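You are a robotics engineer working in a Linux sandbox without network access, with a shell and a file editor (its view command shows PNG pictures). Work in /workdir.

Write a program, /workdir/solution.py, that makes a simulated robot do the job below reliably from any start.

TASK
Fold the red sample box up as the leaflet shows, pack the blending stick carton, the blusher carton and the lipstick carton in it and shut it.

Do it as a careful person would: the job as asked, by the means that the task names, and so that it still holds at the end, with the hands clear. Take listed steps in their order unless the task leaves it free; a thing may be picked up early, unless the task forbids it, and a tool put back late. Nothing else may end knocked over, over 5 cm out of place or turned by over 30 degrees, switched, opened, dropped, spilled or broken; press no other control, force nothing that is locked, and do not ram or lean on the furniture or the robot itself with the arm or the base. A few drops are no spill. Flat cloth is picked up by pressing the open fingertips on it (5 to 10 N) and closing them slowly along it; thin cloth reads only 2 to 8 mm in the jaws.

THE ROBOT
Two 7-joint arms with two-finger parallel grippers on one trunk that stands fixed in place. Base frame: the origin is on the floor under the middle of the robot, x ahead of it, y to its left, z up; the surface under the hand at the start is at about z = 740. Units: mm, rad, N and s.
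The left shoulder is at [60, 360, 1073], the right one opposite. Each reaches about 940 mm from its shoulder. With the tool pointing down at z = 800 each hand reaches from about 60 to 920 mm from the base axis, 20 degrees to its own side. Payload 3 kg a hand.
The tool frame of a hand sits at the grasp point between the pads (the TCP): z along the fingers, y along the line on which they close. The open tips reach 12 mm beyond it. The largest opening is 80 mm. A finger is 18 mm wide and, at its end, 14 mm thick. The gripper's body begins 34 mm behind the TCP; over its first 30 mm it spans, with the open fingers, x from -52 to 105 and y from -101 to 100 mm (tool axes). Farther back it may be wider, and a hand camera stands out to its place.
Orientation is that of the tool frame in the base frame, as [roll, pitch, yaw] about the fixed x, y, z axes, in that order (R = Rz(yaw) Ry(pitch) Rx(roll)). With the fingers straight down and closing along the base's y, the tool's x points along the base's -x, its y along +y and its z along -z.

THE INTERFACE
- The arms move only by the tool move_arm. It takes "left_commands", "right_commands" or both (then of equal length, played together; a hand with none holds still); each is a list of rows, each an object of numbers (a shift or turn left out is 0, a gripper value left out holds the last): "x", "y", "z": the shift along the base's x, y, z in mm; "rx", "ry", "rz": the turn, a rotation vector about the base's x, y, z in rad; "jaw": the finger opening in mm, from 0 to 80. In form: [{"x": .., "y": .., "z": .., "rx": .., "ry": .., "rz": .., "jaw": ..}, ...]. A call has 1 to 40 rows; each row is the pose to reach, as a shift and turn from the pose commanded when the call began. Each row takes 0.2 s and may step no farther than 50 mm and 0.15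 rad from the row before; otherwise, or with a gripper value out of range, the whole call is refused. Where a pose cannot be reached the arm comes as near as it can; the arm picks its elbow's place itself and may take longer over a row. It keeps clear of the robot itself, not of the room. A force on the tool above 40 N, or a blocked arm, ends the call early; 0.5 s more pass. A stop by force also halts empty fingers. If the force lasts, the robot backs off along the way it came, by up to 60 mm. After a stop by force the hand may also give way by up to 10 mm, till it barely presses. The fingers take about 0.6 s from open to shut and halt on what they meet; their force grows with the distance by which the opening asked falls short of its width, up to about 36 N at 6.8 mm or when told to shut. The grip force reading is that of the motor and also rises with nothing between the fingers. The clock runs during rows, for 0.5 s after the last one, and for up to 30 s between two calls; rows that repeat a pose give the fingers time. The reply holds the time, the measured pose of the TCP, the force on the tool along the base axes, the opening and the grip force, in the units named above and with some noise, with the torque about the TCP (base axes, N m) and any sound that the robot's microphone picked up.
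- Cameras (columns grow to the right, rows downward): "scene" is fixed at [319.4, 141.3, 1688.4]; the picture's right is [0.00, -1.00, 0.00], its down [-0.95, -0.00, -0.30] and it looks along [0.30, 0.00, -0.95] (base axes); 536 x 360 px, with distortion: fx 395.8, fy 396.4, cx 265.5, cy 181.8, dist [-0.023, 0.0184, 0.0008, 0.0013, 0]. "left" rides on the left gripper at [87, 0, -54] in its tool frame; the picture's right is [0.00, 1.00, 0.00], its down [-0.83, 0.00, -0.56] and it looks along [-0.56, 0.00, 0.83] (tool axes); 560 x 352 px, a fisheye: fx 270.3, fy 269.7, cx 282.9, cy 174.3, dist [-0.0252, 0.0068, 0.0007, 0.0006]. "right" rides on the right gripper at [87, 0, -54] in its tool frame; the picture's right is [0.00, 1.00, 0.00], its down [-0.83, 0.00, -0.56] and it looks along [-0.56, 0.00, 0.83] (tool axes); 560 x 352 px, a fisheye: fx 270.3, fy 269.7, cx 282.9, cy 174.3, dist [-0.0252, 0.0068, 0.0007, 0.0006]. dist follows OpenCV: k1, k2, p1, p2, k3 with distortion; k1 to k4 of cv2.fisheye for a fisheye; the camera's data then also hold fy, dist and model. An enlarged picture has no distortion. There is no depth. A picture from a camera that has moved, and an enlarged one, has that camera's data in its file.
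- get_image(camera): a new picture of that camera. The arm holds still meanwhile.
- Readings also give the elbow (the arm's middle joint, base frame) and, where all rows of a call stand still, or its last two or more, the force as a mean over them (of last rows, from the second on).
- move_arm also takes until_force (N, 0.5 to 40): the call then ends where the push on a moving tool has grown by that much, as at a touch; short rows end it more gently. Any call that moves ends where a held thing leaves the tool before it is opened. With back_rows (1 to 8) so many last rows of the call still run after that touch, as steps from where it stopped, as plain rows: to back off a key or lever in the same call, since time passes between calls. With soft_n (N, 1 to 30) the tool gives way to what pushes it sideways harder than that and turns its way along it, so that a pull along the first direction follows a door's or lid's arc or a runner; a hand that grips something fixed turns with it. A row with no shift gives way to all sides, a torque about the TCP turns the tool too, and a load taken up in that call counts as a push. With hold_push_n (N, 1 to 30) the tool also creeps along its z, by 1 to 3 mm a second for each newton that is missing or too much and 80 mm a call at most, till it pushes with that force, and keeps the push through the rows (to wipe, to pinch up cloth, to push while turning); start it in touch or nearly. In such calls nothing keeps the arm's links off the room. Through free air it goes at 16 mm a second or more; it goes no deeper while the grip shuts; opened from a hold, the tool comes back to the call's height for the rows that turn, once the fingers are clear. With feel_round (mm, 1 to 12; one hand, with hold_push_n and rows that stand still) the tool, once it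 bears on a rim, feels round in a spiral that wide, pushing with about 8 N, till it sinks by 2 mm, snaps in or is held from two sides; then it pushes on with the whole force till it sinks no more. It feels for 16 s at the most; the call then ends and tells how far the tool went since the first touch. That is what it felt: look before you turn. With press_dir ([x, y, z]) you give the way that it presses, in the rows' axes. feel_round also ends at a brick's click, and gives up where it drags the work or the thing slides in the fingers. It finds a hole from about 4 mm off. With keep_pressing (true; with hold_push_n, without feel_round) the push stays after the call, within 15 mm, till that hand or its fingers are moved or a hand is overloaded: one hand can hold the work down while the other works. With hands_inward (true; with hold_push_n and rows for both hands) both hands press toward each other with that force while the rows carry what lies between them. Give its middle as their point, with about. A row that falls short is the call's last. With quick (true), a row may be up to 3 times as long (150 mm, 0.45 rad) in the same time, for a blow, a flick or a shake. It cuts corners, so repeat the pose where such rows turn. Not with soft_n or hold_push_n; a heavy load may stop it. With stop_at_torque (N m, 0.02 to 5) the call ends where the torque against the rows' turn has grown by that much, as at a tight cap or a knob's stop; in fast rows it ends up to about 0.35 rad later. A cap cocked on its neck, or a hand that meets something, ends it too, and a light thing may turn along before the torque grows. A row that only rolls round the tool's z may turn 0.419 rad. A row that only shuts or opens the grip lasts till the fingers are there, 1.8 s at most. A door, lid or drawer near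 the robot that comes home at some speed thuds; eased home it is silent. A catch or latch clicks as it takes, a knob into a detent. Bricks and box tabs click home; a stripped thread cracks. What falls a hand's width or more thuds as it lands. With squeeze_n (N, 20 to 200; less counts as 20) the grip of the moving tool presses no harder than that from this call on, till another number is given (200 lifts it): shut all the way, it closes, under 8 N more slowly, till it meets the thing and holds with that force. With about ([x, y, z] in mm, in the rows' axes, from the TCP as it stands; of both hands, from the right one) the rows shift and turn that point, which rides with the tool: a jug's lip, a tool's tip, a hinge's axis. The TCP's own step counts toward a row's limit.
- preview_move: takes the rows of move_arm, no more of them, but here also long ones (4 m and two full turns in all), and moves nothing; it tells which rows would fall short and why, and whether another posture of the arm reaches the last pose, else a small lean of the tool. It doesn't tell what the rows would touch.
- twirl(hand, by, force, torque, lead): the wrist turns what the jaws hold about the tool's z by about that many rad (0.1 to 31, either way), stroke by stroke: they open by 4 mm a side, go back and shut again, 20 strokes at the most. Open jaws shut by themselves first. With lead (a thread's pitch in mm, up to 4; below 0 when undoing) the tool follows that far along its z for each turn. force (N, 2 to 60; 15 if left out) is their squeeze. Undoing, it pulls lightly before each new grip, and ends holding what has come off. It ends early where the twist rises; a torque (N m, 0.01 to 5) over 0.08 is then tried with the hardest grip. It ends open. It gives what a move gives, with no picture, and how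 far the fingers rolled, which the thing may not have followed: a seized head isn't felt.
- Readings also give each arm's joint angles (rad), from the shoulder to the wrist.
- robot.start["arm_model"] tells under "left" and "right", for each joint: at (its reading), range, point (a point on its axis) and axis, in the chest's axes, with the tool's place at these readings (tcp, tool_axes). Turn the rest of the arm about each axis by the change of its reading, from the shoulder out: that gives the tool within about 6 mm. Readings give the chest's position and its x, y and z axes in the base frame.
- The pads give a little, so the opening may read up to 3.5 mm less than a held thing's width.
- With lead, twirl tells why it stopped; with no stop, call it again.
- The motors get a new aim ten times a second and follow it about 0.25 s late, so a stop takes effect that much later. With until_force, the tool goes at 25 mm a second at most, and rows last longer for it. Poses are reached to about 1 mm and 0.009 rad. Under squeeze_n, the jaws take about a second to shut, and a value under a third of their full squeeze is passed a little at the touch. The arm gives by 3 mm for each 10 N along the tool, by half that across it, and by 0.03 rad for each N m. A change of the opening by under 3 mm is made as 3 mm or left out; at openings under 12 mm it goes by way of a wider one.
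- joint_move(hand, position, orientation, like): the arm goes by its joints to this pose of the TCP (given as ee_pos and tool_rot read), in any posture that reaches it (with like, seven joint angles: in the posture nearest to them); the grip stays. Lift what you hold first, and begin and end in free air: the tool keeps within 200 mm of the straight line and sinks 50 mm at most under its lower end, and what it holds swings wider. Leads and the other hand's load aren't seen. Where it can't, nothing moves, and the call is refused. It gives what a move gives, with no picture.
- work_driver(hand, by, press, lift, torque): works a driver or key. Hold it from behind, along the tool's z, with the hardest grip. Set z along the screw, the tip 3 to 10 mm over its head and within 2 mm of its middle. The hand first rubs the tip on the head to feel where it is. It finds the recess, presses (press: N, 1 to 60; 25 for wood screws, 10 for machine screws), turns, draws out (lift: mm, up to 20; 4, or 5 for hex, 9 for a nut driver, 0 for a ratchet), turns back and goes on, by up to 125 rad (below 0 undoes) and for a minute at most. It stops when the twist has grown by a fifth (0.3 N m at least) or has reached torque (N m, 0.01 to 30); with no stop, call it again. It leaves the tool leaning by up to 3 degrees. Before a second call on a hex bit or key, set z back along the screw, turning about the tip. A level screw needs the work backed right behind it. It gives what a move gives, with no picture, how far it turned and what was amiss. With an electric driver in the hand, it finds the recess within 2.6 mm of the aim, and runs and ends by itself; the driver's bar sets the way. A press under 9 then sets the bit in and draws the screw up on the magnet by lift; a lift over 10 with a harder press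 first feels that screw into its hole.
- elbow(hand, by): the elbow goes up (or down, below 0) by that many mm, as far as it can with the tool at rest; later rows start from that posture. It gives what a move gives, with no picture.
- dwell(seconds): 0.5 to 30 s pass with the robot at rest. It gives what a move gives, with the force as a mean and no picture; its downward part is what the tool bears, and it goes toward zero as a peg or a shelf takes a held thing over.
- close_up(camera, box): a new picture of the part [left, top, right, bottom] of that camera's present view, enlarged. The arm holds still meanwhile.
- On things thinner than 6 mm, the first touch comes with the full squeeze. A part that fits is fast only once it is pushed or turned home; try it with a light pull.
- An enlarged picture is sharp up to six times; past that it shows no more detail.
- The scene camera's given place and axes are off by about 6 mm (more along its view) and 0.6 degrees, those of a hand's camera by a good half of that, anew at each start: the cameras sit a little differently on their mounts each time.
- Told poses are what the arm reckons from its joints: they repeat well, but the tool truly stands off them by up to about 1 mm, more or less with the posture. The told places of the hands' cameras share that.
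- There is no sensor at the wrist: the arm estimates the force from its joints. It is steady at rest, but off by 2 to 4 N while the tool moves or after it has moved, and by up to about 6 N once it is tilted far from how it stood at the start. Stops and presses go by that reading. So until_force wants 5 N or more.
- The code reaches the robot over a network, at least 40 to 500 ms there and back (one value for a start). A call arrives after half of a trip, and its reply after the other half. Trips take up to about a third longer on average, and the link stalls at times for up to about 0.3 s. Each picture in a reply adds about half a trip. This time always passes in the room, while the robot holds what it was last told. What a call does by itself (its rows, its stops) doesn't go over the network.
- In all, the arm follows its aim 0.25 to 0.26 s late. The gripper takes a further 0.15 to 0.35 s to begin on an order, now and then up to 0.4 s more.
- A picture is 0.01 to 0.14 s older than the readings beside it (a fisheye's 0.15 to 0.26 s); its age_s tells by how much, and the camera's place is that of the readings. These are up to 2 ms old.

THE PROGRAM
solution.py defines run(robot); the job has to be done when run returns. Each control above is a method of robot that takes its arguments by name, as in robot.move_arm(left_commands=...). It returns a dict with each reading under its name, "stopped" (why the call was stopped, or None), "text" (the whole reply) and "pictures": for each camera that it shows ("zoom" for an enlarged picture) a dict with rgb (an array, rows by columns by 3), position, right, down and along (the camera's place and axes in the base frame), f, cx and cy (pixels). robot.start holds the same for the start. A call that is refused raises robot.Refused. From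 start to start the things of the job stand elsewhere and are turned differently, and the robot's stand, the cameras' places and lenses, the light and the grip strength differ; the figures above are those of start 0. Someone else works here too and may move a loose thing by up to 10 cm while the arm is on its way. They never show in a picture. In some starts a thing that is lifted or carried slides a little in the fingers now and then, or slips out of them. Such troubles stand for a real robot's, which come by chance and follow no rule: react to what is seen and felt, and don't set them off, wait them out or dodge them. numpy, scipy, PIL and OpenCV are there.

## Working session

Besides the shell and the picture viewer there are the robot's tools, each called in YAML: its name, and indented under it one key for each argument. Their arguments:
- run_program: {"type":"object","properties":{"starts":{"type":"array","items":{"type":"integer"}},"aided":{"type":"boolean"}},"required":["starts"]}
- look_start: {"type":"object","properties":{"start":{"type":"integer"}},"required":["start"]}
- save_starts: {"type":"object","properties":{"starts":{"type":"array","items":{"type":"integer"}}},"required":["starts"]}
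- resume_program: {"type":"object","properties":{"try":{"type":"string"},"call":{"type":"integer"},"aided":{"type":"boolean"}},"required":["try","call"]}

Start 0 reads:
clock: 0.0
left_ee_pos: [526.8, 309.4, 1001.6]
left_tool_rot: [-3.141, 0.0, -3.141]
left_wrist_force: [0.0, 0.0, 0.0]
left_wrist_torque: [0.0, 0.0, 0.0]
left_gripper_width: 80.1
left_grasp_force: 0.0
left_joint angles: [0.031, -0.141, 0.077, 2.424, 0.014, 0.859, 0.098]
left_elbow: [97.2, 352.9, 1397.0]
right_ee_pos: [518.1, -110.0, 1004.8]
right_tool_rot: [3.141, 0.002, -3.141]
right_wrist_force: [0.0, 0.0, 0.0]
right_wrist_torque: [0.0, 0.0, 0.0]
right_gripper_width: 80.1
right_grasp_force: 0.0
right_joint angles: [0.386, 0.002, 0.113, 2.248, -0.002, 0.89, 0.501]
right_elbow: [133.1, -320.0, 1389.0]
chest position: [-0.0, -0.1, 1072.9]
chest axes: [[1.0, 0.0004, 0.0], [-0.0004, 1.0, 0.0], [0.0, 0.0, 1.0]]
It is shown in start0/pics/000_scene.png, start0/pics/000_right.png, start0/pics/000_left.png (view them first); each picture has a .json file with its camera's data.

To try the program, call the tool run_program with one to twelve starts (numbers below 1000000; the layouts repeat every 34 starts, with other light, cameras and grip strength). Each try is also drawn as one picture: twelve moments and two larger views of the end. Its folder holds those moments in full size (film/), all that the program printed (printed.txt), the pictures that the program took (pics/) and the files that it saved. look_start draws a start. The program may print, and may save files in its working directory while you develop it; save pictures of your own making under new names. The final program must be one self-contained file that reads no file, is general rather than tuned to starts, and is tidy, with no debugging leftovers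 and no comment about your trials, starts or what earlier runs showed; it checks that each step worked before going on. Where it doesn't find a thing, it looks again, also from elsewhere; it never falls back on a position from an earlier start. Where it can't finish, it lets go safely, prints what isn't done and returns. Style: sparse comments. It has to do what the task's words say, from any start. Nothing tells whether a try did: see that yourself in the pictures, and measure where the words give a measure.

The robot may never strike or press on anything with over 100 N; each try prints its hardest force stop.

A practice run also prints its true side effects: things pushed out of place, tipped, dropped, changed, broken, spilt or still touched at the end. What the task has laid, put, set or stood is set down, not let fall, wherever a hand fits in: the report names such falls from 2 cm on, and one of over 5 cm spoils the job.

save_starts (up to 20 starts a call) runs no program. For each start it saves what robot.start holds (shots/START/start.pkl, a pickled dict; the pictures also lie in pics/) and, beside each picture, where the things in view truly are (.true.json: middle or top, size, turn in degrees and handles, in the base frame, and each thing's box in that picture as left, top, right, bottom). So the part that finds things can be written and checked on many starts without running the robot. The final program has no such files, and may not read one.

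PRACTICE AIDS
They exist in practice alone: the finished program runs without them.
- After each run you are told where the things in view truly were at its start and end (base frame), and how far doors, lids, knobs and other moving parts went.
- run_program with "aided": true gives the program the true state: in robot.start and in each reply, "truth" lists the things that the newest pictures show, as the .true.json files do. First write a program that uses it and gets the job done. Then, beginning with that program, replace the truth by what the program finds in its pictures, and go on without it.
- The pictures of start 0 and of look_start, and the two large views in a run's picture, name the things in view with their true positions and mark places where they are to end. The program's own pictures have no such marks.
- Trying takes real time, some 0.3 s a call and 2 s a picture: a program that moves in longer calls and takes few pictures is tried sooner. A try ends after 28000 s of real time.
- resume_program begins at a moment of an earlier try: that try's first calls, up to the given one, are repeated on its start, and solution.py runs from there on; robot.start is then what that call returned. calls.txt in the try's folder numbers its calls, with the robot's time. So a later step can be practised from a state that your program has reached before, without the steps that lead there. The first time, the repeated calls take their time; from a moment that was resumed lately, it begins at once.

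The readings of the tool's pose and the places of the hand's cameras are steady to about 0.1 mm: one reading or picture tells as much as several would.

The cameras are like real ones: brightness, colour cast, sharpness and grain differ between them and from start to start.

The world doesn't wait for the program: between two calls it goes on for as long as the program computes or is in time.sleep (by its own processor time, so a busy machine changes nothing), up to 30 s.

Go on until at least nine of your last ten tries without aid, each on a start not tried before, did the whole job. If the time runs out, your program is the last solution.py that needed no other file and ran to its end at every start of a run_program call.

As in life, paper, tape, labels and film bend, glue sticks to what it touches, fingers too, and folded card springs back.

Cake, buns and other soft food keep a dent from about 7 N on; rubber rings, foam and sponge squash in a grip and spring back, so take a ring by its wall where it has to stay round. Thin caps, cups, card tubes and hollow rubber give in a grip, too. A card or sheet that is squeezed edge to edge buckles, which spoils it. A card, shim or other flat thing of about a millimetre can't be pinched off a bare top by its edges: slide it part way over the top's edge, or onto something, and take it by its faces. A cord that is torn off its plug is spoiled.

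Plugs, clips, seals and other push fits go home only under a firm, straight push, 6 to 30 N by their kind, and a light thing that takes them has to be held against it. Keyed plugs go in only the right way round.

```bash
cd /workdir && ls -laR . | head -50 && cat start0/pics/*.json && nproc && free -g && python3 -c "import cv2, scipy, numpy, sys; print(cv2.__version__, scipy.__version__, numpy.__version__, sys.version)"
```

```text
.:
total 16
drwxr-xr-x  4 agent agent 4096 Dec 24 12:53 .
drwxr-xr-x 22 root  root  4096 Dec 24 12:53 ..
drwxr-xr-x  2 agent agent 4096 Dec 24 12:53 pics
drwxr-xr-x  3 agent agent 4096 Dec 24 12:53 start0

./pics:
total 8
drwxr-xr-x 2 agent agent 4096 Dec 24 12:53 .
drwxr-xr-x 4 agent agent 4096 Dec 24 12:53 ..

./start0:
total 12
drwxr-xr-x 3 agent agent 4096 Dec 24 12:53 .
drwxr-xr-x 4 agent agent 4096 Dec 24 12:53 ..
drwxr-xr-x 2 agent agent 4096 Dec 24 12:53 pics

./start0/pics:
total 896
drwxr-xr-x 2 agent agent   4096 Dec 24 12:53 .
drwxr-xr-x 3 agent agent   4096 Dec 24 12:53 ..
-rw-r--r-- 1 agent agent    266 Jan  1  1970 000_left.json
-rw-r--r-- 1 agent agent 268338 Jan  1  1970 000_left.png
-rw-r--r-- 1 agent agent    271 Jan  1  1970 000_right.json
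-rw-r--r-- 1 agent agent 325883 Jan  1  1970 000_right.png
-rw-r--r-- 1 agent agent    270 Jan  1  1970 000_scene.json
-rw-r--r-- 1 agent agent 297102 Jan  1  1970 000_scene.png
{"position": [440.6, 309.9, 1055.9], "right": [-0.0011, 1.0, -0.0], "down": [0.8284, 0.001, 0.5602], "along": [0.5602, 0.0007, -0.8284], "f": 270.3, "cx": 282.9, "cy": 174.3, "fy": 269.7, "dist": [-0.0252, 0.0068, 0.0007, 0.0006], "model": "fisheye", "age_s": 0.229}{"position": [430.6, -110.4, 1057.9], "right": [-0.001, 1.0, -0.0016], "down": [0.8277, 0.0017, 0.5612], "along": [0.5612, -0.0008, -0.8277], "f": 270.3, "cx": 282.9, "cy": 174.3, "fy": 269.7, "dist": [-0.0252, 0.0068, 0.0007, 0.0006], "model": "fisheye", "age_s": 0.213}{"position": [319.4, 141.3, 1688.4], "right": [0.0003, -1.0, 0.0], "down": [-0.9535, -0.0003, -0.3013], "along": [0.3013, 0.0001, -0.9535], "f": 395.8, "cx": 265.5, "cy": 181.8, "fy": 396.4, "dist": [-0.023, 0.0184, 0.0008, 0.0013, 0], "model": "radial", "age_s": 0.115}2
               total        used        free      shared  buff/cache   available
Mem:               3           0           3           0           0           3
Swap:              0           0           0
4.12.0 1.16.1 2.3.5 3.13.15 (main, Aug  5 2026, 12:25:43) [GCC 15.3.0]
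```

View /workdir/start0/pics/000_scene.png

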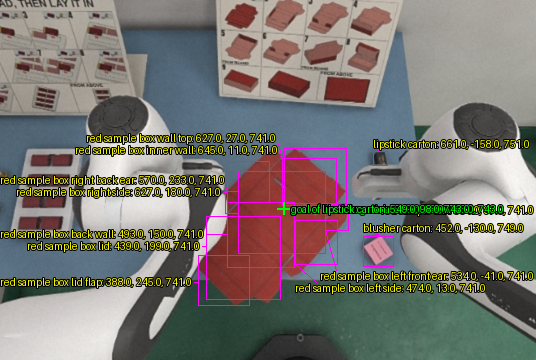

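View /workdir/start0/pics/000_right.png

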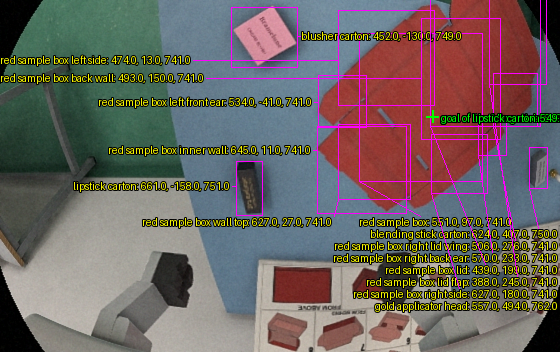

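View /workdir/start0/pics/000_left.png

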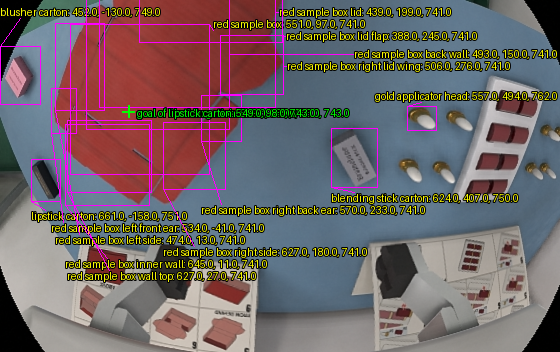

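save_starts:
  starts: [0,1,2,3,4,5,6,7,8,9,10,11,12,13,14,15,16]

```text
shots/0: start.pkl, pics/000_scene.true.json, pics/000_right.true.json, pics/000_left.true.json
shots/1: start.pkl, pics/000_scene.true.json, pics/000_right.true.json, pics/000_left.true.json
shots/2: start.pkl, pics/000_scene.true.json, pics/000_right.true.json, pics/000_left.true.json
shots/3: start.pkl, pics/000_scene.true.json, pics/000_right.true.json, pics/000_left.true.json
shots/4: start.pkl, pics/000_scene.true.json, pics/000_right.true.json, pics/000_left.true.json
shots/5: start.pkl, pics/000_scene.true.json, pics/000_right.true.json, pics/000_left.true.json
shots/6: start.pkl, pics/000_scene.true.json, pics/000_right.true.json, pics/000_left.true.json
shots/7: start.pkl, pics/000_scene.true.json, pics/000_right.true.json, pics/000_left.true.json
shots/8: start.pkl, pics/000_scene.true.json, pics/000_right.true.json, pics/000_left.true.json
shots/9: start.pkl, pics/000_scene.true.json, pics/000_right.true.json, pics/000_left.true.json
shots/10: start.pkl, pics/000_scene.true.json, pics/000_right.true.json, pics/000_left.true.json
shots/11: start.pkl, pics/000_scene.true.json, pics/000_right.true.json, pics/000_left.true.json
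shots/12: start.pkl, pics/000_scene.true.json, pics/000_right.true.json, pics/000_left.true.json
shots/13: start.pkl, pics/000_scene.true.json, pics/000_right.true.json, pics/000_left.true.json
shots/14: start.pkl, pics/000_scene.true.json, pics/000_right.true.json, pics/000_left.true.json
shots/15: start.pkl, pics/000_scene.true.json, pics/000_right.true.json, pics/000_left.true.json
shots/16: start.pkl, pics/000_scene.true.json, pics/000_right.true.json, pics/000_left.true.json
```

save_starts:
  starts: [17,18,19,20,21,22,23,24,25,26,27,28,29,30,31,32,33]

```text
shots/17: start.pkl, pics/000_scene.true.json, pics/000_right.true.json, pics/000_left.true.json
shots/18: start.pkl, pics/000_scene.true.json, pics/000_right.true.json, pics/000_left.true.json
shots/19: start.pkl, pics/000_scene.true.json, pics/000_right.true.json, pics/000_left.true.json
shots/20: start.pkl, pics/000_scene.true.json, pics/000_right.true.json, pics/000_left.true.json
shots/21: start.pkl, pics/000_scene.true.json, pics/000_right.true.json, pics/000_left.true.json
shots/22: start.pkl, pics/000_scene.true.json, pics/000_right.true.json, pics/000_left.true.json
shots/23: start.pkl, pics/000_scene.true.json, pics/000_right.true.json, pics/000_left.true.json
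shots/24: start.pkl, pics/000_scene.true.json, pics/000_right.true.json, pics/000_left.true.json
shots/25: start.pkl, pics/000_scene.true.json, pics/000_right.true.json, pics/000_left.true.json
shots/26: start.pkl, pics/000_scene.true.json, pics/000_right.true.json, pics/000_left.true.json
shots/27: start.pkl, pics/000_scene.true.json, pics/000_right.true.json, pics/000_left.true.json
shots/28: start.pkl, pics/000_scene.true.json, pics/000_right.true.json, pics/000_left.true.json
shots/29: start.pkl, pics/000_scene.true.json, pics/000_right.true.json, pics/000_left.true.json
shots/30: start.pkl, pics/000_scene.true.json, pics/000_right.true.json, pics/000_left.true.json
shots/31: start.pkl, pics/000_scene.true.json, pics/000_right.true.json, pics/000_left.true.json
shots/32: start.pkl, pics/000_scene.true.json, pics/000_right.true.json, pics/000_left.true.json
shots/33: start.pkl, pics/000_scene.true.json, pics/000_right.true.json, pics/000_left.true.json
```

```bash
cd /workdir && ls shots/0 shots/0/pics && python3 -c "
import json,pickle
for c in ['scene','right','left']:
    d=json.load(open(f'shots/0/pics/000_{c}.true.json'))
    print(c)
    if isinstance(d,dict):
        for k,v in d.items(): print(k,v)
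    else:
        for t in d: print(t)
s=pickle.load(open('shots/0/start.pkl','rb'))
for k,v in s.items():
    if k!='pictures': print(k,repr(v))
print({k:(v if k!='rgb' else v.shape) for k,v in s['pictures']['scene'].items()})
"
```

```text
shots/0:
pics
start.pkl

shots/0/pics:
000_left.json
000_left.png
000_left.true.json
000_right.json
000_right.png
000_right.true.json
000_scene.json
000_scene.png
000_scene.true.json
scene
time_s 0.0
things [{'name': 'red sample box', 'centre': [551.0, 97.0, 741.0], 'size': [183.0, 113.0, 3.0], 'yaw': 48.0, 'tilt': 0, 'foot_top_z': [740.0, 743.0], 'box': [238, 171, 325, 253]}, {'name': 'blending stick carton', 'centre': [624.0, 407.0, 750.0], 'size': [75.0, 34.0, 21.0], 'yaw': -147.0, 'tilt': 0, 'foot_top_z': [740.0, 761.0]}, {'name': 'red sample box inside', 'top': [549.0, 98.0, 743.0], 'size': [156.0, 76.0], 'yaw': 48.0}, {'name': 'blusher carton', 'centre': [452.0, -130.0, 749.0], 'size': [50.0, 50.0, 18.0], 'yaw': 31.0, 'tilt': 0, 'foot_top_z': [740.0, 758.0], 'box': [363, 236, 393, 266]}, {'name': 'lipstick carton', 'centre': [661.0, -158.0, 751.0], 'size': [78.0, 23.0, 23.0], 'yaw': -175.0, 'tilt': 0, 'foot_top_z': [740.0, 763.0], 'box': [373, 151, 387, 165]}, {'name': 'red sample box right lid wing', 'centre': [506.0, 276.0, 741.0], 'handles': [[507.0, 291.0, 741.0]], 'moves': 'turns', 'axis': [0.74, -0.67, 0.0], 'pivot': [498.0, 263.0, 741.0], 'now': 0.0, 'shut_open': [90.0, 0.0]}, {'name': 'red sample box left front ear', 'centre': [534.0, -41.0, 741.0], 'handles': [[555.0, -48.0, 741.0]], 'moves': 'turns', 'axis': [-0.67, -0.74, 0.0], 'pivot': [513.0, -23.0, 741.0], 'now': -0.0, 'shut_open': [90.0, 0.0], 'box': [325, 204, 348, 230]}, {'name': 'red sample box right back ear', 'centre': [570.0, 233.0, 741.0], 'handles': [[553.0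, 242.0, 741.0]], 'moves': 'turns', 'axis': [0.67, 0.74, 0.0], 'pivot': [588.0, 217.0, 741.0], 'now': 0.0, 'shut_open': [90.0, 0.0], 'box': [225, 191, 238, 213]}, {'name': 'red sample box left side', 'centre': [474.0, 13.0, 741.0], 'moves': 'turns', 'axis': [-0.74, 0.67, 0.0], 'pivot': [489.0, 29.0, 741.0], 'now': 0.0, 'shut_open': [90.0, 0.0], 'box': [295, 220, 337, 264]}, {'name': 'red sample box lid', 'centre': [439.0, 199.0, 741.0], 'moves': 'turns', 'axis': [0.67, 0.74, 0.0], 'pivot': [477.0, 164.0, 741.0], 'now': -0.0, 'shut_open': [90.0, 0.0], 'box': [206, 216, 280, 299]}, {'name': 'red sample box lid flap', 'centre': [388.0, 245.0, 741.0], 'handles': [[381.0, 252.0, 741.0]], 'moves': 'turns', 'axis': [0.67, 0.74, 0.0], 'pivot': [401.0, 234.0, 741.0], 'now': 0.0, 'shut_open': [90.0, 0.0], 'box': [198, 255, 249, 305]}, {'name': 'red sample box right side', 'centre': [627.0, 180.0, 741.0], 'moves': 'turns', 'axis': [0.74, -0.67, 0.0], 'pivot': [612.0, 164.0, 741.0], 'now': 0.0, 'shut_open': [90.0, 0.0], 'box': [227, 161, 269, 202]}, {'name': 'red sample box back wall', 'centre': [493.0, 150.0, 741.0], 'moves': 'turns', 'axis': [0.67, 0.74, 0.0], 'pivot': [509.0, 135.0, 741.0], 'now': -0.0, 'shut_open': [90.0, 0.0], 'box': [227, 202, 294, 267]}, {'name': 'gold applicator head', 'centre': [557.0, 494.0, 762.0], 'size': [31.0, 18.0, 44.0], 'yaw': -78.0, 'tilt': 0, 'foot_top_z': [740.0, 784.0]}, {'name': 'red sample box inner wall', 'centre': [645.0, 11.0, 741.0], 'handles': [[654.0, 2.0, 741.0]], 'moves': 'turns', 'axis': [-0.67, -0.74, 0.0], 'pivot': [629.0, 25.0, 741.0], 'now': -0.0, 'shut_open': [90.0, 0.0], 'box': [284, 148, 346, 203]}, {'name': 'red sample box wall top', 'centre': [627.0, 27.0, 741.0], 'moves': 'turns', 'axis': [-0.67, -0.74, 0.0], 'pivot': [624.0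, 30.0, 741.0], 'now': -0.0, 'shut_open': [90.0, 0.0], 'box': [282, 158, 336, 205]}]
right
time_s 0.0
things [{'name': 'red sample box', 'centre': [551.0, 97.0, 741.0], 'size': [183.0, 113.0, 3.0], 'yaw': 48.0, 'tilt': 0, 'foot_top_z': [740.0, 743.0], 'box': [359, 33, 482, 181]}, {'name': 'blending stick carton', 'centre': [624.0, 407.0, 750.0], 'size': [75.0, 34.0, 21.0], 'yaw': -147.0, 'tilt': 0, 'foot_top_z': [740.0, 761.0], 'box': [529, 147, 547, 188]}, {'name': 'red sample box inside', 'top': [549.0, 98.0, 743.0], 'size': [156.0, 76.0], 'yaw': 48.0}, {'name': 'blusher carton', 'centre': [452.0, -130.0, 749.0], 'size': [50.0, 50.0, 18.0], 'yaw': 31.0, 'tilt': 0, 'foot_top_z': [740.0, 758.0], 'box': [231, 7, 297, 67]}, {'name': 'lipstick carton', 'centre': [661.0, -158.0, 751.0], 'size': [78.0, 23.0, 23.0], 'yaw': -175.0, 'tilt': 0, 'foot_top_z': [740.0, 763.0], 'box': [236, 161, 262, 215]}, {'name': 'red sample box right lid wing', 'centre': [506.0, 276.0, 741.0], 'handles': [[507.0, 291.0, 741.0]], 'moves': 'turns', 'axis': [0.74, -0.67, 0.0], 'pivot': [498.0, 263.0, 741.0], 'now': 0.0, 'shut_open': [90.0, 0.0], 'box': [493, 73, 537, 126]}, {'name': 'red sample box left front ear', 'centre': [534.0, -41.0, 741.0], 'handles': [[555.0, -48.0, 741.0]], 'moves': 'turns', 'axis': [-0.67, -0.74, 0.0], 'pivot': [513.0, -23.0, 741.0], 'now': -0.0, 'shut_open': [90.0, 0.0], 'box': [318, 75, 366, 127]}, {'name': 'red sample box right back ear', 'centre': [570.0, 233.0, 741.0], 'handles': [[553.0, 242.0, 741.0]], 'moves': 'turns', 'axis': [0.67, 0.74, 0.0], 'pivot': [588.0, 217.0, 741.0], 'now': 0.0, 'shut_open': [90.0, 0.0], 'box': [478, 116, 506, 155]}, {'name': 'red sample box left side', 'centre': [474.0, 13.0, 741.0], 'moves': 'turns', 'axis': [-0.74, 0.67, 0.0], 'pivot':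 [489.0, 29.0, 741.0], 'now': 0.0, 'shut_open': [90.0, 0.0], 'box': [338, 10, 434, 105]}, {'name': 'red sample box lid', 'centre': [439.0, 199.0, 741.0], 'moves': 'turns', 'axis': [0.67, 0.74, 0.0], 'pivot': [477.0, 164.0, 741.0], 'now': -0.0, 'shut_open': [90.0, 0.0], 'box': [430, -34, 540, 126]}, {'name': 'red sample box lid flap', 'centre': [388.0, 245.0, 741.0], 'handles': [[381.0, 252.0, 741.0]], 'moves': 'turns', 'axis': [0.67, 0.74, 0.0], 'pivot': [401.0, 234.0, 741.0], 'now': 0.0, 'shut_open': [90.0, 0.0], 'box': [489, -23, 546, 84]}, {'name': 'red sample box right side', 'centre': [627.0, 180.0, 741.0], 'moves': 'turns', 'axis': [0.74, -0.67, 0.0], 'pivot': [612.0, 164.0, 741.0], 'now': 0.0, 'shut_open': [90.0, 0.0], 'box': [431, 134, 487, 193]}, {'name': 'red sample box back wall', 'centre': [493.0, 150.0, 741.0], 'moves': 'turns', 'axis': [0.67, 0.74, 0.0], 'pivot': [509.0, 135.0, 741.0], 'now': -0.0, 'shut_open': [90.0, 0.0], 'box': [421, 18, 500, 139]}, {'name': 'gold applicator head', 'centre': [557.0, 494.0, 762.0], 'size': [31.0, 18.0, 44.0], 'yaw': -78.0, 'tilt': 0, 'foot_top_z': [740.0, 784.0], 'box': [561, 136, 579, 153]}, {'name': 'red sample box inner wall', 'centre': [645.0, 11.0, 741.0], 'handles': [[654.0, 2.0, 741.0]], 'moves': 'turns', 'axis': [-0.67, -0.74, 0.0], 'pivot': [629.0, 25.0, 741.0], 'now': -0.0, 'shut_open': [90.0, 0.0], 'box': [317, 126, 406, 213]}, {'name': 'red sample box wall top', 'centre': [627.0, 27.0, 741.0], 'moves': 'turns', 'axis': [-0.67, -0.74, 0.0], 'pivot': [624.0, 30.0, 741.0], 'now': -0.0, 'shut_open': [90.0, 0.0], 'box': [338, 124, 410, 199]}]
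left
time_s 0.0
things [{'name': 'red sample box', 'centre': [551.0, 97.0, 741.0], 'size': [183.0, 113.0, 3.0], 'yaw': 48.0, 'tilt': 0, 'foot_top_z': [740.0, 743.0], 'box': [70, 24, 209, 174]}, {'name': 'blending stick carton', 'centre': [624.0, 407.0, 750.0], 'size': [75.0, 34.0, 21.0], 'yaw': -147.0, 'tilt': 0, 'foot_top_z': [740.0, 761.0], 'box': [331, 128, 377, 187]}, {'name': 'red sample box inside', 'top': [549.0, 98.0, 743.0], 'size': [156.0, 76.0], 'yaw': 48.0}, {'name': 'blusher carton', 'centre': [452.0, -130.0, 749.0], 'size': [50.0, 50.0, 18.0], 'yaw': 31.0, 'tilt': 0, 'foot_top_z': [740.0, 758.0], 'box': [0, 46, 40, 104]}, {'name': 'lipstick carton', 'centre': [661.0, -158.0, 751.0], 'size': [78.0, 23.0, 23.0], 'yaw': -175.0, 'tilt': 0, 'foot_top_z': [740.0, 763.0], 'box': [31, 159, 60, 201]}, {'name': 'red sample box right lid wing', 'centre': [506.0, 276.0, 741.0], 'handles': [[507.0, 291.0, 741.0]], 'moves': 'turns', 'axis': [0.74, -0.67, 0.0], 'pivot': [498.0, 263.0, 741.0], 'now': 0.0, 'shut_open': [90.0, 0.0], 'box': [220, 35, 283, 94]}, {'name': 'red sample box left front ear', 'centre': [534.0, -41.0, 741.0], 'handles': [[555.0, -48.0, 741.0]], 'moves': 'turns', 'axis': [-0.67, -0.74, 0.0], 'pivot': [513.0, -23.0, 741.0], 'now': -0.0, 'shut_open': [90.0, 0.0], 'box': [51, 88, 76, 133]}, {'name': 'red sample box right back ear', 'centre': [570.0, 233.0, 741.0], 'handles': [[553.0, 242.0, 741.0]], 'moves': 'turns', 'axis': [0.67, 0.74, 0.0], 'pivot': [588.0, 217.0, 741.0], 'now': 0.0, 'shut_open': [90.0, 0.0], 'box': [201, 95, 241, 141]}, {'name': 'red sample box left side', 'centre': [474.0, 13.0, 741.0], 'moves': 'turns', 'axis': [-0.74, 0.67, 0.0], 'pivot': [489.0, 29.0, 741.0], 'now': 0.0, 'shut_open': [90.0, 0.0], 'box': [55, 23, 104, 110]}, {'name':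 'red sample box lid', 'centre': [439.0, 199.0, 741.0], 'moves': 'turns', 'axis': [0.67, 0.74, 0.0], 'pivot': [477.0, 164.0, 741.0], 'now': -0.0, 'shut_open': [90.0, 0.0], 'box': [99, -65, 275, 107]}, {'name': 'red sample box lid flap', 'centre': [388.0, 245.0, 741.0], 'handles': [[381.0, 252.0, 741.0]], 'moves': 'turns', 'axis': [0.67, 0.74, 0.0], 'pivot': [401.0, 234.0, 741.0], 'now': 0.0, 'shut_open': [90.0, 0.0], 'box': [139, -75, 282, 42]}, {'name': 'red sample box right side', 'centre': [627.0, 180.0, 741.0], 'moves': 'turns', 'axis': [0.74, -0.67, 0.0], 'pivot': [612.0, 164.0, 741.0], 'now': 0.0, 'shut_open': [90.0, 0.0], 'box': [163, 122, 225, 189]}, {'name': 'red sample box back wall', 'centre': [493.0, 150.0, 741.0], 'moves': 'turns', 'axis': [0.67, 0.74, 0.0], 'pivot': [509.0, 135.0, 741.0], 'now': -0.0, 'shut_open': [90.0, 0.0], 'box': [86, -4, 229, 129]}, {'name': 'gold applicator head', 'centre': [557.0, 494.0, 762.0], 'size': [31.0, 18.0, 44.0], 'yaw': -78.0, 'tilt': 0, 'foot_top_z': [740.0, 784.0], 'box': [407, 106, 436, 130]}, {'name': 'red sample box inner wall', 'centre': [645.0, 11.0, 741.0], 'handles': [[654.0, 2.0, 741.0]], 'moves': 'turns', 'axis': [-0.67, -0.74, 0.0], 'pivot': [629.0, 25.0, 741.0], 'now': -0.0, 'shut_open': [90.0, 0.0], 'box': [65, 124, 149, 205]}, {'name': 'red sample box wall top', 'centre': [627.0, 27.0, 741.0], 'moves': 'turns', 'axis': [-0.67, -0.74, 0.0], 'pivot': [624.0, 30.0, 741.0], 'now': -0.0, 'shut_open': [90.0, 0.0], 'box': [67, 120, 151, 192]}]
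stopped None
text 'clock: 0.0\nleft_ee_pos: [526.8, 309.4, 1001.6]\nleft_tool_rot: [-3.141, 0.0, -3.141]\nleft_wrist_force: [0.0, 0.0, 0.0]\nleft_wrist_torque: [0.0, 0.0, 0.0]\nleft_gripper_width: 80.1\nleft_grasp_force: 0.0\nleft_joint angles: [0.031, -0.141, 0.077, 2.424, 0.014, 0.859, 0.098]\nleft_elbow: [97.2, 352.9, 1397.0]\nright_ee_pos: [518.1, -110.0, 1004.8]\nright_tool_rot: [3.141, 0.002, -3.141]\nright_wrist_force: [0.0, 0.0, 0.0]\nright_wrist_torque: [0.0, 0.0, 0.0]\nright_gripper_width: 80.1\nright_grasp_force: 0.0\nright_joint angles: [0.386, 0.002, 0.113, 2.248, -0.002, 0.89, 0.501]\nright_elbow: [133.1, -320.0, 1389.0]\nchest position: [-0.0, -0.1, 1072.9]\nchest axes: [[1.0, 0.0004, 0.0], [-0.0004, 1.0, 0.0], [0.0, 0.0, 1.0]]'
clock 0.0
left_ee_pos [526.8, 309.4, 1001.6]
left_tool_rot [-3.141, 0.0, -3.141]
left_wrist_force [0.0, 0.0, 0.0]
left_wrist_torque [0.0, 0.0, 0.0]
left_gripper_width 80.1
left_grasp_force 0.0
left_joint angles [0.031, -0.141, 0.077, 2.424, 0.014, 0.859, 0.098]
left_elbow [97.2, 352.9, 1397.0]
right_ee_pos [518.1, -110.0, 1004.8]
right_tool_rot [3.141, 0.002, -3.141]
right_wrist_force [0.0, 0.0, 0.0]
right_wrist_torque [0.0, 0.0, 0.0]
right_gripper_width 80.1
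right_grasp_force 0.0
right_joint angles [0.386, 0.002, 0.113, 2.248, -0.002, 0.89, 0.501]
right_elbow [133.1, -320.0, 1389.0]
chest position [-0.0, -0.1, 1072.9]
chest axes [[1.0, 0.0004, 0.0], [-0.0004, 1.0, 0.0], [0.0, 0.0, 1.0]]
arm_model {'left': {'at': [0.03054, -0.14085, 0.07697, 2.42409, 0.01396, 0.858, 0.09756], 'range': [[-2.86234, 2.86234], [-1.72788, 1.72788], [-2.86234, 2.86234], [0.10472, 3.03687], [-2.86234, 2.86234], [-0.57596, 3.12414], [-3.64774, 2.07694]], 'point': [[60.0, 360.0, 0.0], [60.0, 360.0, 0.0], [15.7, 361.4, 312.9], [96.9, 352.5, 324.4], [439.6, 317.8, 135.7], [439.6, 317.8, 135.7], [527.1, 309.3, 28.6]], 'axis': [[0.0, 0.0, -1.0], [0.0306, 0.9995, 0.0], [0.1402, -0.0043, -0.9901], [0.1066, 0.9942, 0.0108], [-0.7529, 0.0736, 0.6541], [0.0976, 0.9952, 0.0003], [0.0002, -0.0003, 1.0]], 'slides': [False, False, False, False, False, False, False], 'tcp': [527.1, 309.3, -71.4], 'tool_axes': [[-1.0, 0.0002, 0.0002], [0.0002, 1.0, 0.0003], [-0.0002, 0.0003, -1.0]]}, 'right': {'at': [0.38554, 0.00175, 0.11397, 2.24886, -0.00157, 0.89064, 0.50126], 'range': [[-2.86234, 2.86234], [-1.72788, 1.72788], [-2.86234, 2.86234], [0.10472, 3.03687], [-2.86234, 2.86234], [-0.57596, 3.12414], [-3.64774, 2.07694]], 'point': [[60.0, -360.0, 0.0], [60.0, -360.0, 0.0], [60.5, -359.8, 316.0], [132.9, -320.3, 315.9], [440.6, -152.3, 138.7], [440.6, -152.3, 138.7], [517.9, -110.1, 31.7]], 'axis': [[0.0, 0.0, 1.0], [-0.3761, 0.9266, 0.0], [0.0016, 0.0006, 1.0], [-0.4791, 0.8777, 0.0002], [0.6826, 0.3728, -0.6286], [-0.48, 0.8773, -0.0011], [0.0009, -0.0007, -1.0]], 'slides': [False, False, False, False, False, False, False], 'tcp': [517.9, -110.2, -68.3], 'tool_axes': [[-1.0, 0.0005, -0.0009], [0.0005, 1.0, -0.0007], [0.0009, -0.0007, -1.0]]}}
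{'position': array([ 319.4,  141.3, 1688.4]), 'right': array([ 3.e-04, -1.e+00,  0.e+00]), 'down': array([-9.535e-01, -3.000e-04, -3.013e-01]), 'along': array([ 3.013e-01,  1.000e-04, -9.535e-01]), 'f': 395.8, 'cx': 265.5, 'cy': 181.8, 'fy': 396.4, 'dist': array([-0.023 ,  0.0184,  0.0008,  0.0013,  0.    ]), 'model': 'radial', 'age_s': 0.115, 'rgb': (360, 536, 3)}
```

View /workdir/shots/0/pics/000_scene.png

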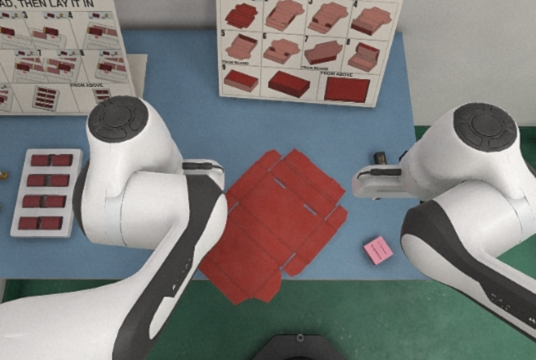

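```bash
cd /workdir && python3 -c "
import json,glob
for s in range(34):
    T={}
    for c in ['scene','right','left']:
        d=json.load(open(f'shots/{s}/pics/000_{c}.true.json'))
        for t in d['things']: T[t['name']]=t
    b=T['red sample box']
    print(s,b['centre'],b['size'],b['yaw'],'| ', ' '.join(f\"{n[:4]} {T[n]['centre']} {T[n]['size']} {T[n]['yaw']}\" for n in ['blending stick carton','blusher carton','lipstick carton'] if n in T))
names=set()
for s in range(34):
    for c in ['scene','right','left']:
        d=json.load(open(f'shots/{s}/pics/000_{c}.true.json'))
        for t in d['things']: names.add(t['name'])
print(sorted(names))
"
python3 -c "
from PIL import Image
for k in range(3):
    W=Image.new('RGB',(536*3,360*4))
    for i in range(12):
        s=k*12+i
        if s<34: W.paste(Image.open(f'/workdir/shots/{s}/pics/000_scene.png'),(536*(i%3),360*(i//3)))
    W.save(f'/workdir/pics/all{k}.png')
"
cat > solution.py <<'EOF'
import numpy as np
from PIL import Image
def run(robot):
    n=8
    r=robot.move_arm(left_commands=[{"x":-100*(i+1)/n,"y":250*(i+1)/n,"z":50*(i+1)/n} for i in range(n)],right_commands=[{"x":-100*(i+1)/n,"y":-280*(i+1)/n,"z":50*(i+1)/n} for i in range(n)])
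    print(r['text'], r.keys(), r['pictures'].keys())
    r=robot.get_image(camera="scene")
    for box in [[210,0,310,66],[300,0,400,66],[210,45,310,111],[300,45,400,111],[170,135,400,315],[200,0,400,120]]:
        r=robot.close_up(camera="scene",box=box)
        print(r['text'], {k:(v if k!='rgb' else v.shape) for k,v in r['pictures']['zoom'].items()})
EOF
```

```text
0 [551.0, 97.0, 741.0] [183.0, 113.0, 3.0] 48.0 |  blen [624.0, 407.0, 750.0] [75.0, 34.0, 21.0] -147.0 blus [452.0, -130.0, 749.0] [50.0, 50.0, 18.0] 31.0 lips [661.0, -158.0, 751.0] [78.0, 23.0, 23.0] -175.0
1 [563.0, -9.0, 741.0] [183.0, 113.0, 3.0] -104.0 |  blen [520.0, 212.0, 750.0] [75.0, 34.0, 21.0] -110.0 blus [552.0, -245.0, 749.0] [50.0, 50.0, 18.0] -154.0 lips [603.0, -338.0, 751.0] [78.0, 23.0, 23.0] -77.0
2 [589.0, -31.0, 741.0] [183.0, 113.0, 3.0] -80.0 |  blen [674.0, 237.0, 750.0] [75.0, 34.0, 21.0] 163.0 blus [610.0, -230.0, 749.0] [50.0, 50.0, 18.0] -75.0 lips [814.0, -206.0, 751.0] [78.0, 23.0, 23.0] 167.0
3 [581.0, -143.0, 741.0] [183.0, 113.0, 3.0] 83.0 |  blen [729.0, 70.0, 750.0] [75.0, 34.0, 21.0] 146.0 blus [726.0, -347.0, 749.0] [50.0, 50.0, 18.0] -175.0 lips [465.0, -307.0, 751.0] [78.0, 23.0, 23.0] 139.0
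4 [657.0, 103.0, 741.0] [183.0, 113.0, 3.0] -52.0 |  blen [511.0, 317.0, 750.0] [75.0, 34.0, 21.0] -115.0 blus [524.0, -169.0, 749.0] [50.0, 50.0, 18.0] 92.0 lips [689.0, -118.0, 751.0] [78.0, 23.0, 23.0] 37.0
5 [621.0, 69.0, 741.0] [183.0, 113.0, 3.0] -149.0 |  blen [596.0, 351.0, 750.0] [75.0, 34.0, 21.0] 177.0 blus [444.0, -51.0, 749.0] [50.0, 50.0, 18.0] -142.0 lips [496.0, -175.0, 751.0] [78.0, 23.0, 23.0] -148.0
6 [641.0, -57.0, 741.0] [183.0, 113.0, 3.0] 104.0 |  blen [581.0, 206.0, 750.0] [75.0, 34.0, 21.0] -13.0 blus [448.0, -274.0, 749.0] [50.0, 50.0, 18.0] 44.0 lips [593.0, -273.0, 751.0] [78.0, 23.0, 23.0] -37.0
7 [608.0, -88.0, 741.0] [183.0, 113.0, 3.0] -78.0 |  blen [620.0, 242.0, 750.0] [75.0, 34.0, 21.0] -70.0 blus [590.0, -381.0, 749.0] [50.0, 50.0, 18.0] 86.0 lips [706.0, -313.0, 751.0] [78.0, 23.0, 23.0] 180.0
8 [653.0, 101.0, 741.0] [183.0, 113.0, 3.0] -29.0 |  blen [471.0, 336.0, 750.0] [75.0, 34.0, 21.0] -63.0 blus [514.0, -149.0, 749.0] [50.0, 50.0, 18.0] -64.0 lips [453.0, -23.0, 751.0] [78.0, 23.0, 23.0] 61.0
9 [590.0, -2.0, 741.0] [183.0, 113.0, 3.0] 111.0 |  blen [518.0, 234.0, 750.0] [75.0, 34.0, 21.0] -41.0 blus [420.0, -310.0, 749.0] [50.0, 50.0, 18.0] -70.0 lips [579.0, -214.0, 751.0] [78.0, 23.0, 23.0] 150.0
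10 [688.0, 20.0, 741.0] [183.0, 113.0, 3.0] 124.0 |  blen [636.0, 349.0, 750.0] [75.0, 34.0, 21.0] -146.0 blus [510.0, -227.0, 749.0] [50.0, 50.0, 18.0] -81.0 lips [641.0, -235.0, 751.0] [78.0, 23.0, 23.0] -162.0
11 [534.0, -89.0, 741.0] [183.0, 113.0, 3.0] -90.0 |  blen [485.0, 142.0, 750.0] [75.0, 34.0, 21.0] -7.0 blus [606.0, -325.0, 749.0] [50.0, 50.0, 18.0] -176.0 lips [507.0, -297.0, 751.0] [78.0, 23.0, 23.0] 6.0
12 [583.0, -67.0, 741.0] [183.0, 113.0, 3.0] 117.0 |  blen [736.0, 179.0, 750.0] [75.0, 34.0, 21.0] 42.0 blus [774.0, -281.0, 749.0] [50.0, 50.0, 18.0] -89.0 lips [512.0, -338.0, 751.0] [78.0, 23.0, 23.0] -143.0
13 [695.0, -40.0, 741.0] [183.0, 113.0, 3.0] 56.0 |  blen [689.0, 195.0, 750.0] [75.0, 34.0, 21.0] -35.0 blus [760.0, -243.0, 749.0] [50.0, 50.0, 18.0] -130.0 lips [639.0, -346.0, 751.0] [78.0, 23.0, 23.0] -36.0
14 [605.0, 18.0, 741.0] [183.0, 113.0, 3.0] -83.0 |  blen [525.0, 290.0, 750.0] [75.0, 34.0, 21.0] 109.0 blus [770.0, -221.0, 749.0] [50.0, 50.0, 18.0] -167.0 lips [604.0, -193.0, 751.0] [78.0, 23.0, 23.0] -96.0
15 [631.0, 38.0, 741.0] [183.0, 113.0, 3.0] -43.0 |  blen [525.0, 251.0, 750.0] [75.0, 34.0, 21.0] -17.0 blus [702.0, -170.0, 749.0] [50.0, 50.0, 18.0] 94.0 lips [715.0, -252.0, 751.0] [78.0, 23.0, 23.0] 129.0
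16 [532.0, -33.0, 741.0] [183.0, 113.0, 3.0] -62.0 |  blen [488.0, 232.0, 750.0] [75.0, 34.0, 21.0] 156.0 blus [541.0, -341.0, 749.0] [50.0, 50.0, 18.0] -108.0 lips [613.0, -233.0, 751.0] [78.0, 23.0, 23.0] 166.0
17 [592.0, 49.0, 741.0] [183.0, 113.0, 3.0] -39.0 |  blen [510.0, 365.0, 750.0] [75.0, 34.0, 21.0] 67.0 blus [630.0, -183.0, 749.0] [50.0, 50.0, 18.0] 58.0 lips [729.0, -174.0, 751.0] [78.0, 23.0, 23.0] -124.0
18 [634.0, 7.0, 741.0] [183.0, 113.0, 3.0] -85.0 |  blen [543.0, 192.0, 750.0] [75.0, 34.0, 21.0] 139.0 blus [662.0, -215.0, 749.0] [50.0, 50.0, 18.0] -88.0 lips [815.0, -235.0, 751.0] [78.0, 23.0, 23.0] -89.0
19 [654.0, -15.0, 741.0] [183.0, 113.0, 3.0] 42.0 |  blen [552.0, 291.0, 750.0] [75.0, 34.0, 21.0] -78.0 blus [566.0, -209.0, 749.0] [50.0, 50.0, 18.0] -6.0 lips [722.0, -283.0, 751.0] [78.0, 23.0, 23.0] -94.0
20 [598.0, -60.0, 741.0] [183.0, 113.0, 3.0] -78.0 |  blen [652.0, 233.0, 750.0] [75.0, 34.0, 21.0] 21.0 blus [592.0, -286.0, 749.0] [50.0, 50.0, 18.0] -71.0 lips [685.0, -332.0, 751.0] [78.0, 23.0, 23.0] -150.0
21 [570.0, -33.0, 741.0] [183.0, 113.0, 3.0] 24.0 |  blen [454.0, 285.0, 750.0] [75.0, 34.0, 21.0] -43.0 blus [513.0, -333.0, 749.0] [50.0, 50.0, 18.0] -160.0 lips [471.0, -194.0, 751.0] [78.0, 23.0, 23.0] -25.0
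22 [641.0, 7.0, 741.0] [183.0, 113.0, 3.0] -90.0 |  blen [565.0, 201.0, 750.0] [75.0, 34.0, 21.0] -34.0 blus [679.0, -168.0, 749.0] [50.0, 50.0, 18.0] -180.0 lips [833.0, -200.0, 751.0] [78.0, 23.0, 23.0] -155.0
23 [665.0, 64.0, 741.0] [183.0, 113.0, 3.0] 105.0 |  blen [639.0, 273.0, 750.0] [75.0, 34.0, 21.0] -24.0 blus [596.0, -298.0, 749.0] [50.0, 50.0, 18.0] -131.0 lips [867.0, -182.0, 751.0] [78.0, 23.0, 23.0] 155.0
24 [552.0, -77.0, 741.0] [183.0, 113.0, 3.0] 139.0 |  blen [397.0, 124.0, 750.0] [75.0, 34.0, 21.0] -147.0 blus [628.0, -266.0, 749.0] [50.0, 50.0, 18.0] 110.0 lips [657.0, -391.0, 751.0] [78.0, 23.0, 23.0] -64.0
25 [630.0, 117.0, 741.0] [183.0, 113.0, 3.0] -142.0 |  blen [751.0, 290.0, 750.0] [75.0, 34.0, 21.0] 166.0 blus [554.0, -106.0, 749.0] [50.0, 50.0, 18.0] -146.0 lips [637.0, -177.0, 751.0] [78.0, 23.0, 23.0] 100.0
26 [684.0, -86.0, 741.0] [183.0, 113.0, 3.0] 83.0 |  blen [490.0, 239.0, 750.0] [75.0, 34.0, 21.0] -145.0 blus [696.0, -362.0, 749.0] [50.0, 50.0, 18.0] -107.0 lips [546.0, -271.0, 751.0] [78.0, 23.0, 23.0] 131.0
27 [696.0, -138.0, 741.0] [183.0, 113.0, 3.0] 5.0 |  blen [468.0, 166.0, 750.0] [75.0, 34.0, 21.0] -91.0 blus [447.0, -40.0, 749.0] [50.0, 50.0, 18.0] -106.0 lips [466.0, -142.0, 751.0] [78.0, 23.0, 23.0] 55.0
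28 [695.0, -213.0, 741.0] [183.0, 113.0, 3.0] 5.0 |  blen [576.0, 107.0, 750.0] [75.0, 34.0, 21.0] 166.0 blus [512.0, -379.0, 749.0] [50.0, 50.0, 18.0] -143.0 lips [496.0, -245.0, 751.0] [78.0, 23.0, 23.0] -45.0
29 [666.0, 44.0, 741.0] [183.0, 113.0, 3.0] 77.0 |  blen [516.0, 269.0, 750.0] [75.0, 34.0, 21.0] -139.0 blus [619.0, -220.0, 749.0] [50.0, 50.0, 18.0] -54.0 lips [621.0, -300.0, 751.0] [78.0, 23.0, 23.0] 31.0
30 [597.0, -58.0, 741.0] [183.0, 113.0, 3.0] -93.0 |  blen [604.0, 255.0, 750.0] [75.0, 34.0, 21.0] -19.0 blus [673.0, -306.0, 749.0] [50.0, 50.0, 18.0] -168.0 lips [579.0, -345.0, 751.0] [78.0, 23.0, 23.0] 42.0
31 [619.0, 35.0, 741.0] [183.0, 113.0, 3.0] 118.0 |  blen [421.0, 293.0, 750.0] [75.0, 34.0, 21.0] -84.0 blus [467.0, -283.0, 749.0] [50.0, 50.0, 18.0] 7.0 lips [644.0, -215.0, 751.0] [78.0, 23.0, 23.0] -168.0
32 [597.0, -44.0, 741.0] [183.0, 113.0, 3.0] -78.0 |  blen [643.0, 214.0, 750.0] [75.0, 34.0, 21.0] -50.0 blus [684.0, -236.0, 749.0] [50.0, 50.0, 18.0] 147.0 lips [545.0, -268.0, 751.0] [78.0, 23.0, 23.0] -153.0
33 [502.0, -24.0, 741.0] [183.0, 113.0, 3.0] -67.0 |  blen [408.0, 162.0, 750.0] [75.0, 34.0, 21.0] 93.0 blus [483.0, -261.0, 749.0] [50.0, 50.0, 18.0] 132.0 lips [601.0, -210.0, 751.0] [78.0, 23.0, 23.0] 44.0
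['blending stick carton', 'blusher carton', 'gold applicator head', 'lipstick carton', 'red sample box', 'red sample box back wall', 'red sample box front wall', 'red sample box inner wall', 'red sample box inside', 'red sample box left back ear', 'red sample box left front ear', 'red sample box left lid wing', 'red sample box left side', 'red sample box lid', 'red sample box lid flap', 'red sample box right back ear', 'red sample box right front ear', 'red sample box right lid wing', 'red sample box right side', 'red sample box wall top']
```

run_program:
  starts: [0]
  aided: true

```text
start 0: the program ran to its end; ended at 4 s after 8 calls; force stops 0; side effects: none; picture: runs/003_start0/film.png
truly, at the start (base frame, mm): red sample box middle [551.0, 97.0, 741.0], turned 48.0 degrees; blending stick carton middle [624.0, 407.0, 750.0], turned -147.0 degrees; red sample box inside top [549.0, 98.0, 743.0], turned 48.0 degrees; blusher carton middle [452.0, -130.0, 749.0], turned 31.0 degrees; lipstick carton middle [661.0, -158.0, 751.0], turned -175.0 degrees; red sample box right lid wing middle [506.0, 276.0, 741.0], turned to 0.0 degrees (shut 90.0, open 0.0); red sample box left front ear middle [534.0, -41.0, 741.0], turned to -0.0 degrees (shut 90.0, open 0.0); red sample box right back ear middle [570.0, 233.0, 741.0], turned to 0.0 degrees (shut 90.0, open 0.0); red sample box left side middle [474.0, 13.0, 741.0], turned to 0.0 degrees (shut 90.0, open 0.0); red sample box lid middle [439.0, 199.0, 741.0], turned to -0.0 degrees (shut 90.0, open 0.0); red sample box lid flap middle [388.0, 245.0, 741.0], turned to 0.0 degrees (shut 90.0, open 0.0); red sample box right side middle [627.0, 180.0, 741.0], turned to 0.0 degrees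 (shut 90.0, open 0.0); red sample box back wall middle [493.0, 150.0, 741.0], turned to -0.0 degrees (shut 90.0, open 0.0); gold applicator head middle [557.0, 494.0, 762.0], turned -78.0 degrees; red sample box inner wall middle [645.0, 11.0, 741.0], turned to -0.0 degrees (shut 90.0, open 0.0); red sample box wall top middle [627.0, 27.0, 741.0], turned to -0.0 degrees (shut 90.0, open 0.0)
truly, at the end (base frame, mm): red sample box middle [551.0, 97.0, 741.0], turned 48.0 degrees; blending stick carton middle [624.0, 407.0, 750.0], turned -147.0 degrees; red sample box inside top [549.0, 98.0, 743.0], turned 48.0 degrees; blusher carton middle [452.0, -130.0, 749.0], turned 31.0 degrees; lipstick carton middle [661.0, -158.0, 751.0], turned -175.0 degrees; gold applicator head middle [555.0, 558.0, 762.0], turned -91.0 degrees; red cap middle [515.0, 654.0, 752.0], turned 0.0 degrees; gold applicator head middle [557.0, 494.0, 762.0], turned -78.0 degrees; red cap middle [569.0, 653.0, 752.0], turned 0.0 degrees; red cap middle [515.0, 707.0, 752.0], turned 0.0 degrees; red cap middle [569.0, 709.0, 752.0], turned 0.0 degrees; gold applicator head middle [641.0, 559.0, 762.0], turned -100.0 degrees; red cap middle [623.0, 650.0, 752.0], turned 0.0 degrees; small grooved tray middle [596.0, 680.0, 747.0], turned -90.0 degrees; gold applicator head middle [638.0, 497.0, 762.0], turned -96.0 degrees; red cap middle [623.0, 708.0, 752.0], turned 0.0 degrees
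truly, parts that move: red sample box right lid wing turns from 90 (shut) to 0 (open) degrees: 0 at the start, 0 to 0 on the way, 0 at the end; red sample box left front ear turns from 90 (shut) to 0 (open) degrees: -0 at the start, -0 to -0 on the way, -0 at the end; red sample box right back ear turns from 90 (shut) to 0 (open) degrees: 0 at the start, 0 to 0 on the way, 0 at the end; red sample box left side turns from 90 (shut) to 0 (open) degrees: 0 at the start, 0 to 0 on the way, 0 at the end; red sample box lid turns from 90 (shut) to 0 (open) degrees: -0 at the start, -0 to -0 on the way, -0 at the end; red sample box lid flap turns from 90 (shut) to 0 (open) degrees: 0 at the start, 0 to 0 on the way, 0 at the end; red sample box right side turns from 90 (shut) to 0 (open) degrees: 0 at the start, 0 to 0 on the way, 0 at the end; red sample box back wall turns from 90 (shut) to 0 (open) degrees: -0 at the start, -0 to -0 on the way, -0 at the end
t axes: [[1.0, 0.0, 0.0], [0.0, 1.0, 0.0], [0.0, 0.0, 1.0]] dict_keys(['stopped', 'text', 'clock', 'left_ee_pos', 'left_tool_rot', 'left_wrist_force', 'left_wrist_torque', 'left_gripper_width', 'left_grasp_force', 'left_joint angles', 'left_elbow', 'right_ee_pos', 'right_tool_rot', 'right_wrist_force', 'right_wrist_torque', 'right_gripper_width', 'right_grasp_force', 'right_joint angles', 'right_elbow', "left joints allow a turn about the tool's z of", "right joints allow a turn about the tool's z of", 'chest position', 'chest axes', 'truth', 'pictures']) dict_keys([])
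5.33 times; it has an f, cx and cy of its own {'position': array([ 319.4,  141.3, 1688.4]), 'right': array([ 3.e-04, -1.e+00,  0.e+00]), 'down': array([-9.535e-01, -3.000e-04, -3.013e-01]), 'along': array([ 3.013e-01,  1.000e-04, -9.535e-01]), 'f': 2111.1, 'cx': 298.0, 'cy': 974.7, 'age_s': 0.064, 'rgb': (357, 536, 3)}
5.33 times; it has an f, cx and cy of its own {'position': array([ 319.4,  141.3, 1688.4]), 'right': array([ 3.e-04, -1.e+00,  0.e+00]), 'down': array([-9.535e-01, -3.000e-04, -3.013e-01]), 'along': array([ 3.013e-01,  1.000e-04, -9.535e-01]), 'f': 2111.1, 'cx': -184.5, 'cy': 974.7, 'age_s': 0.053, 'rgb': (357, 536, 3)}
5.34 times; it has an f, cx and cy of its own {'position': array([ 319.4,  141.3, 1688.4]), 'right': array([ 3.e-04, -1.e+00,  0.e+00]), 'down': array([-9.535e-01, -3.000e-04, -3.013e-01]), 'along': array([ 3.013e-01,  1.000e-04, -9.535e-01]), 'f': 2114.5, 'cx': 298.0, 'cy': 733.9, 'age_s': 0.12, 'rgb': (357, 536, 3)}
5.34 times; it has an f, cx and cy of its own {'position': array([ 319.4,  141.3, 1688.4]), 'right': array([ 3.e-04, -1.e+00,  0.e+00]), 'down': array([-9.535e-01, -3.000e-04, -3.013e-01]), 'along': array([ 3.013e-01,  1.000e-04, -9.535e-01]), 'f': 2112.8, 'cx': -184.2, 'cy': 733.7, 'age_s': 0.119, 'rgb': (357, 536, 3)}
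1.98 times; it has an f, cx and cy of its own {'position': array([ 319.4,  141.3, 1688.4]), 'right': array([ 3.e-04, -1.e+00,  0.e+00]), 'down': array([-9.535e-01, -3.000e-04, -3.013e-01]), 'along': array([ 3.013e-01,  1.000e-04, -9.535e-01]), 'f': 784.7, 'cx': 229.4, 'cy': 92.7, 'age_s': 0.061, 'rgb': (357, 536, 3)}
2.67 times; it has an f, cx and cy of its own {'position': array([ 319.4,  141.3, 1688.4]), 'right': array([ 3.e-04, -1.e+00,  0.e+00]), 'down': array([-9.535e-01, -3.000e-04, -3.013e-01]), 'along': array([ 3.013e-01,  1.000e-04, -9.535e-01]), 'f': 1055.1, 'cx': 175.9, 'cy': 491.4, 'age_s': 0.07, 'rgb': (357, 536, 3)}
```

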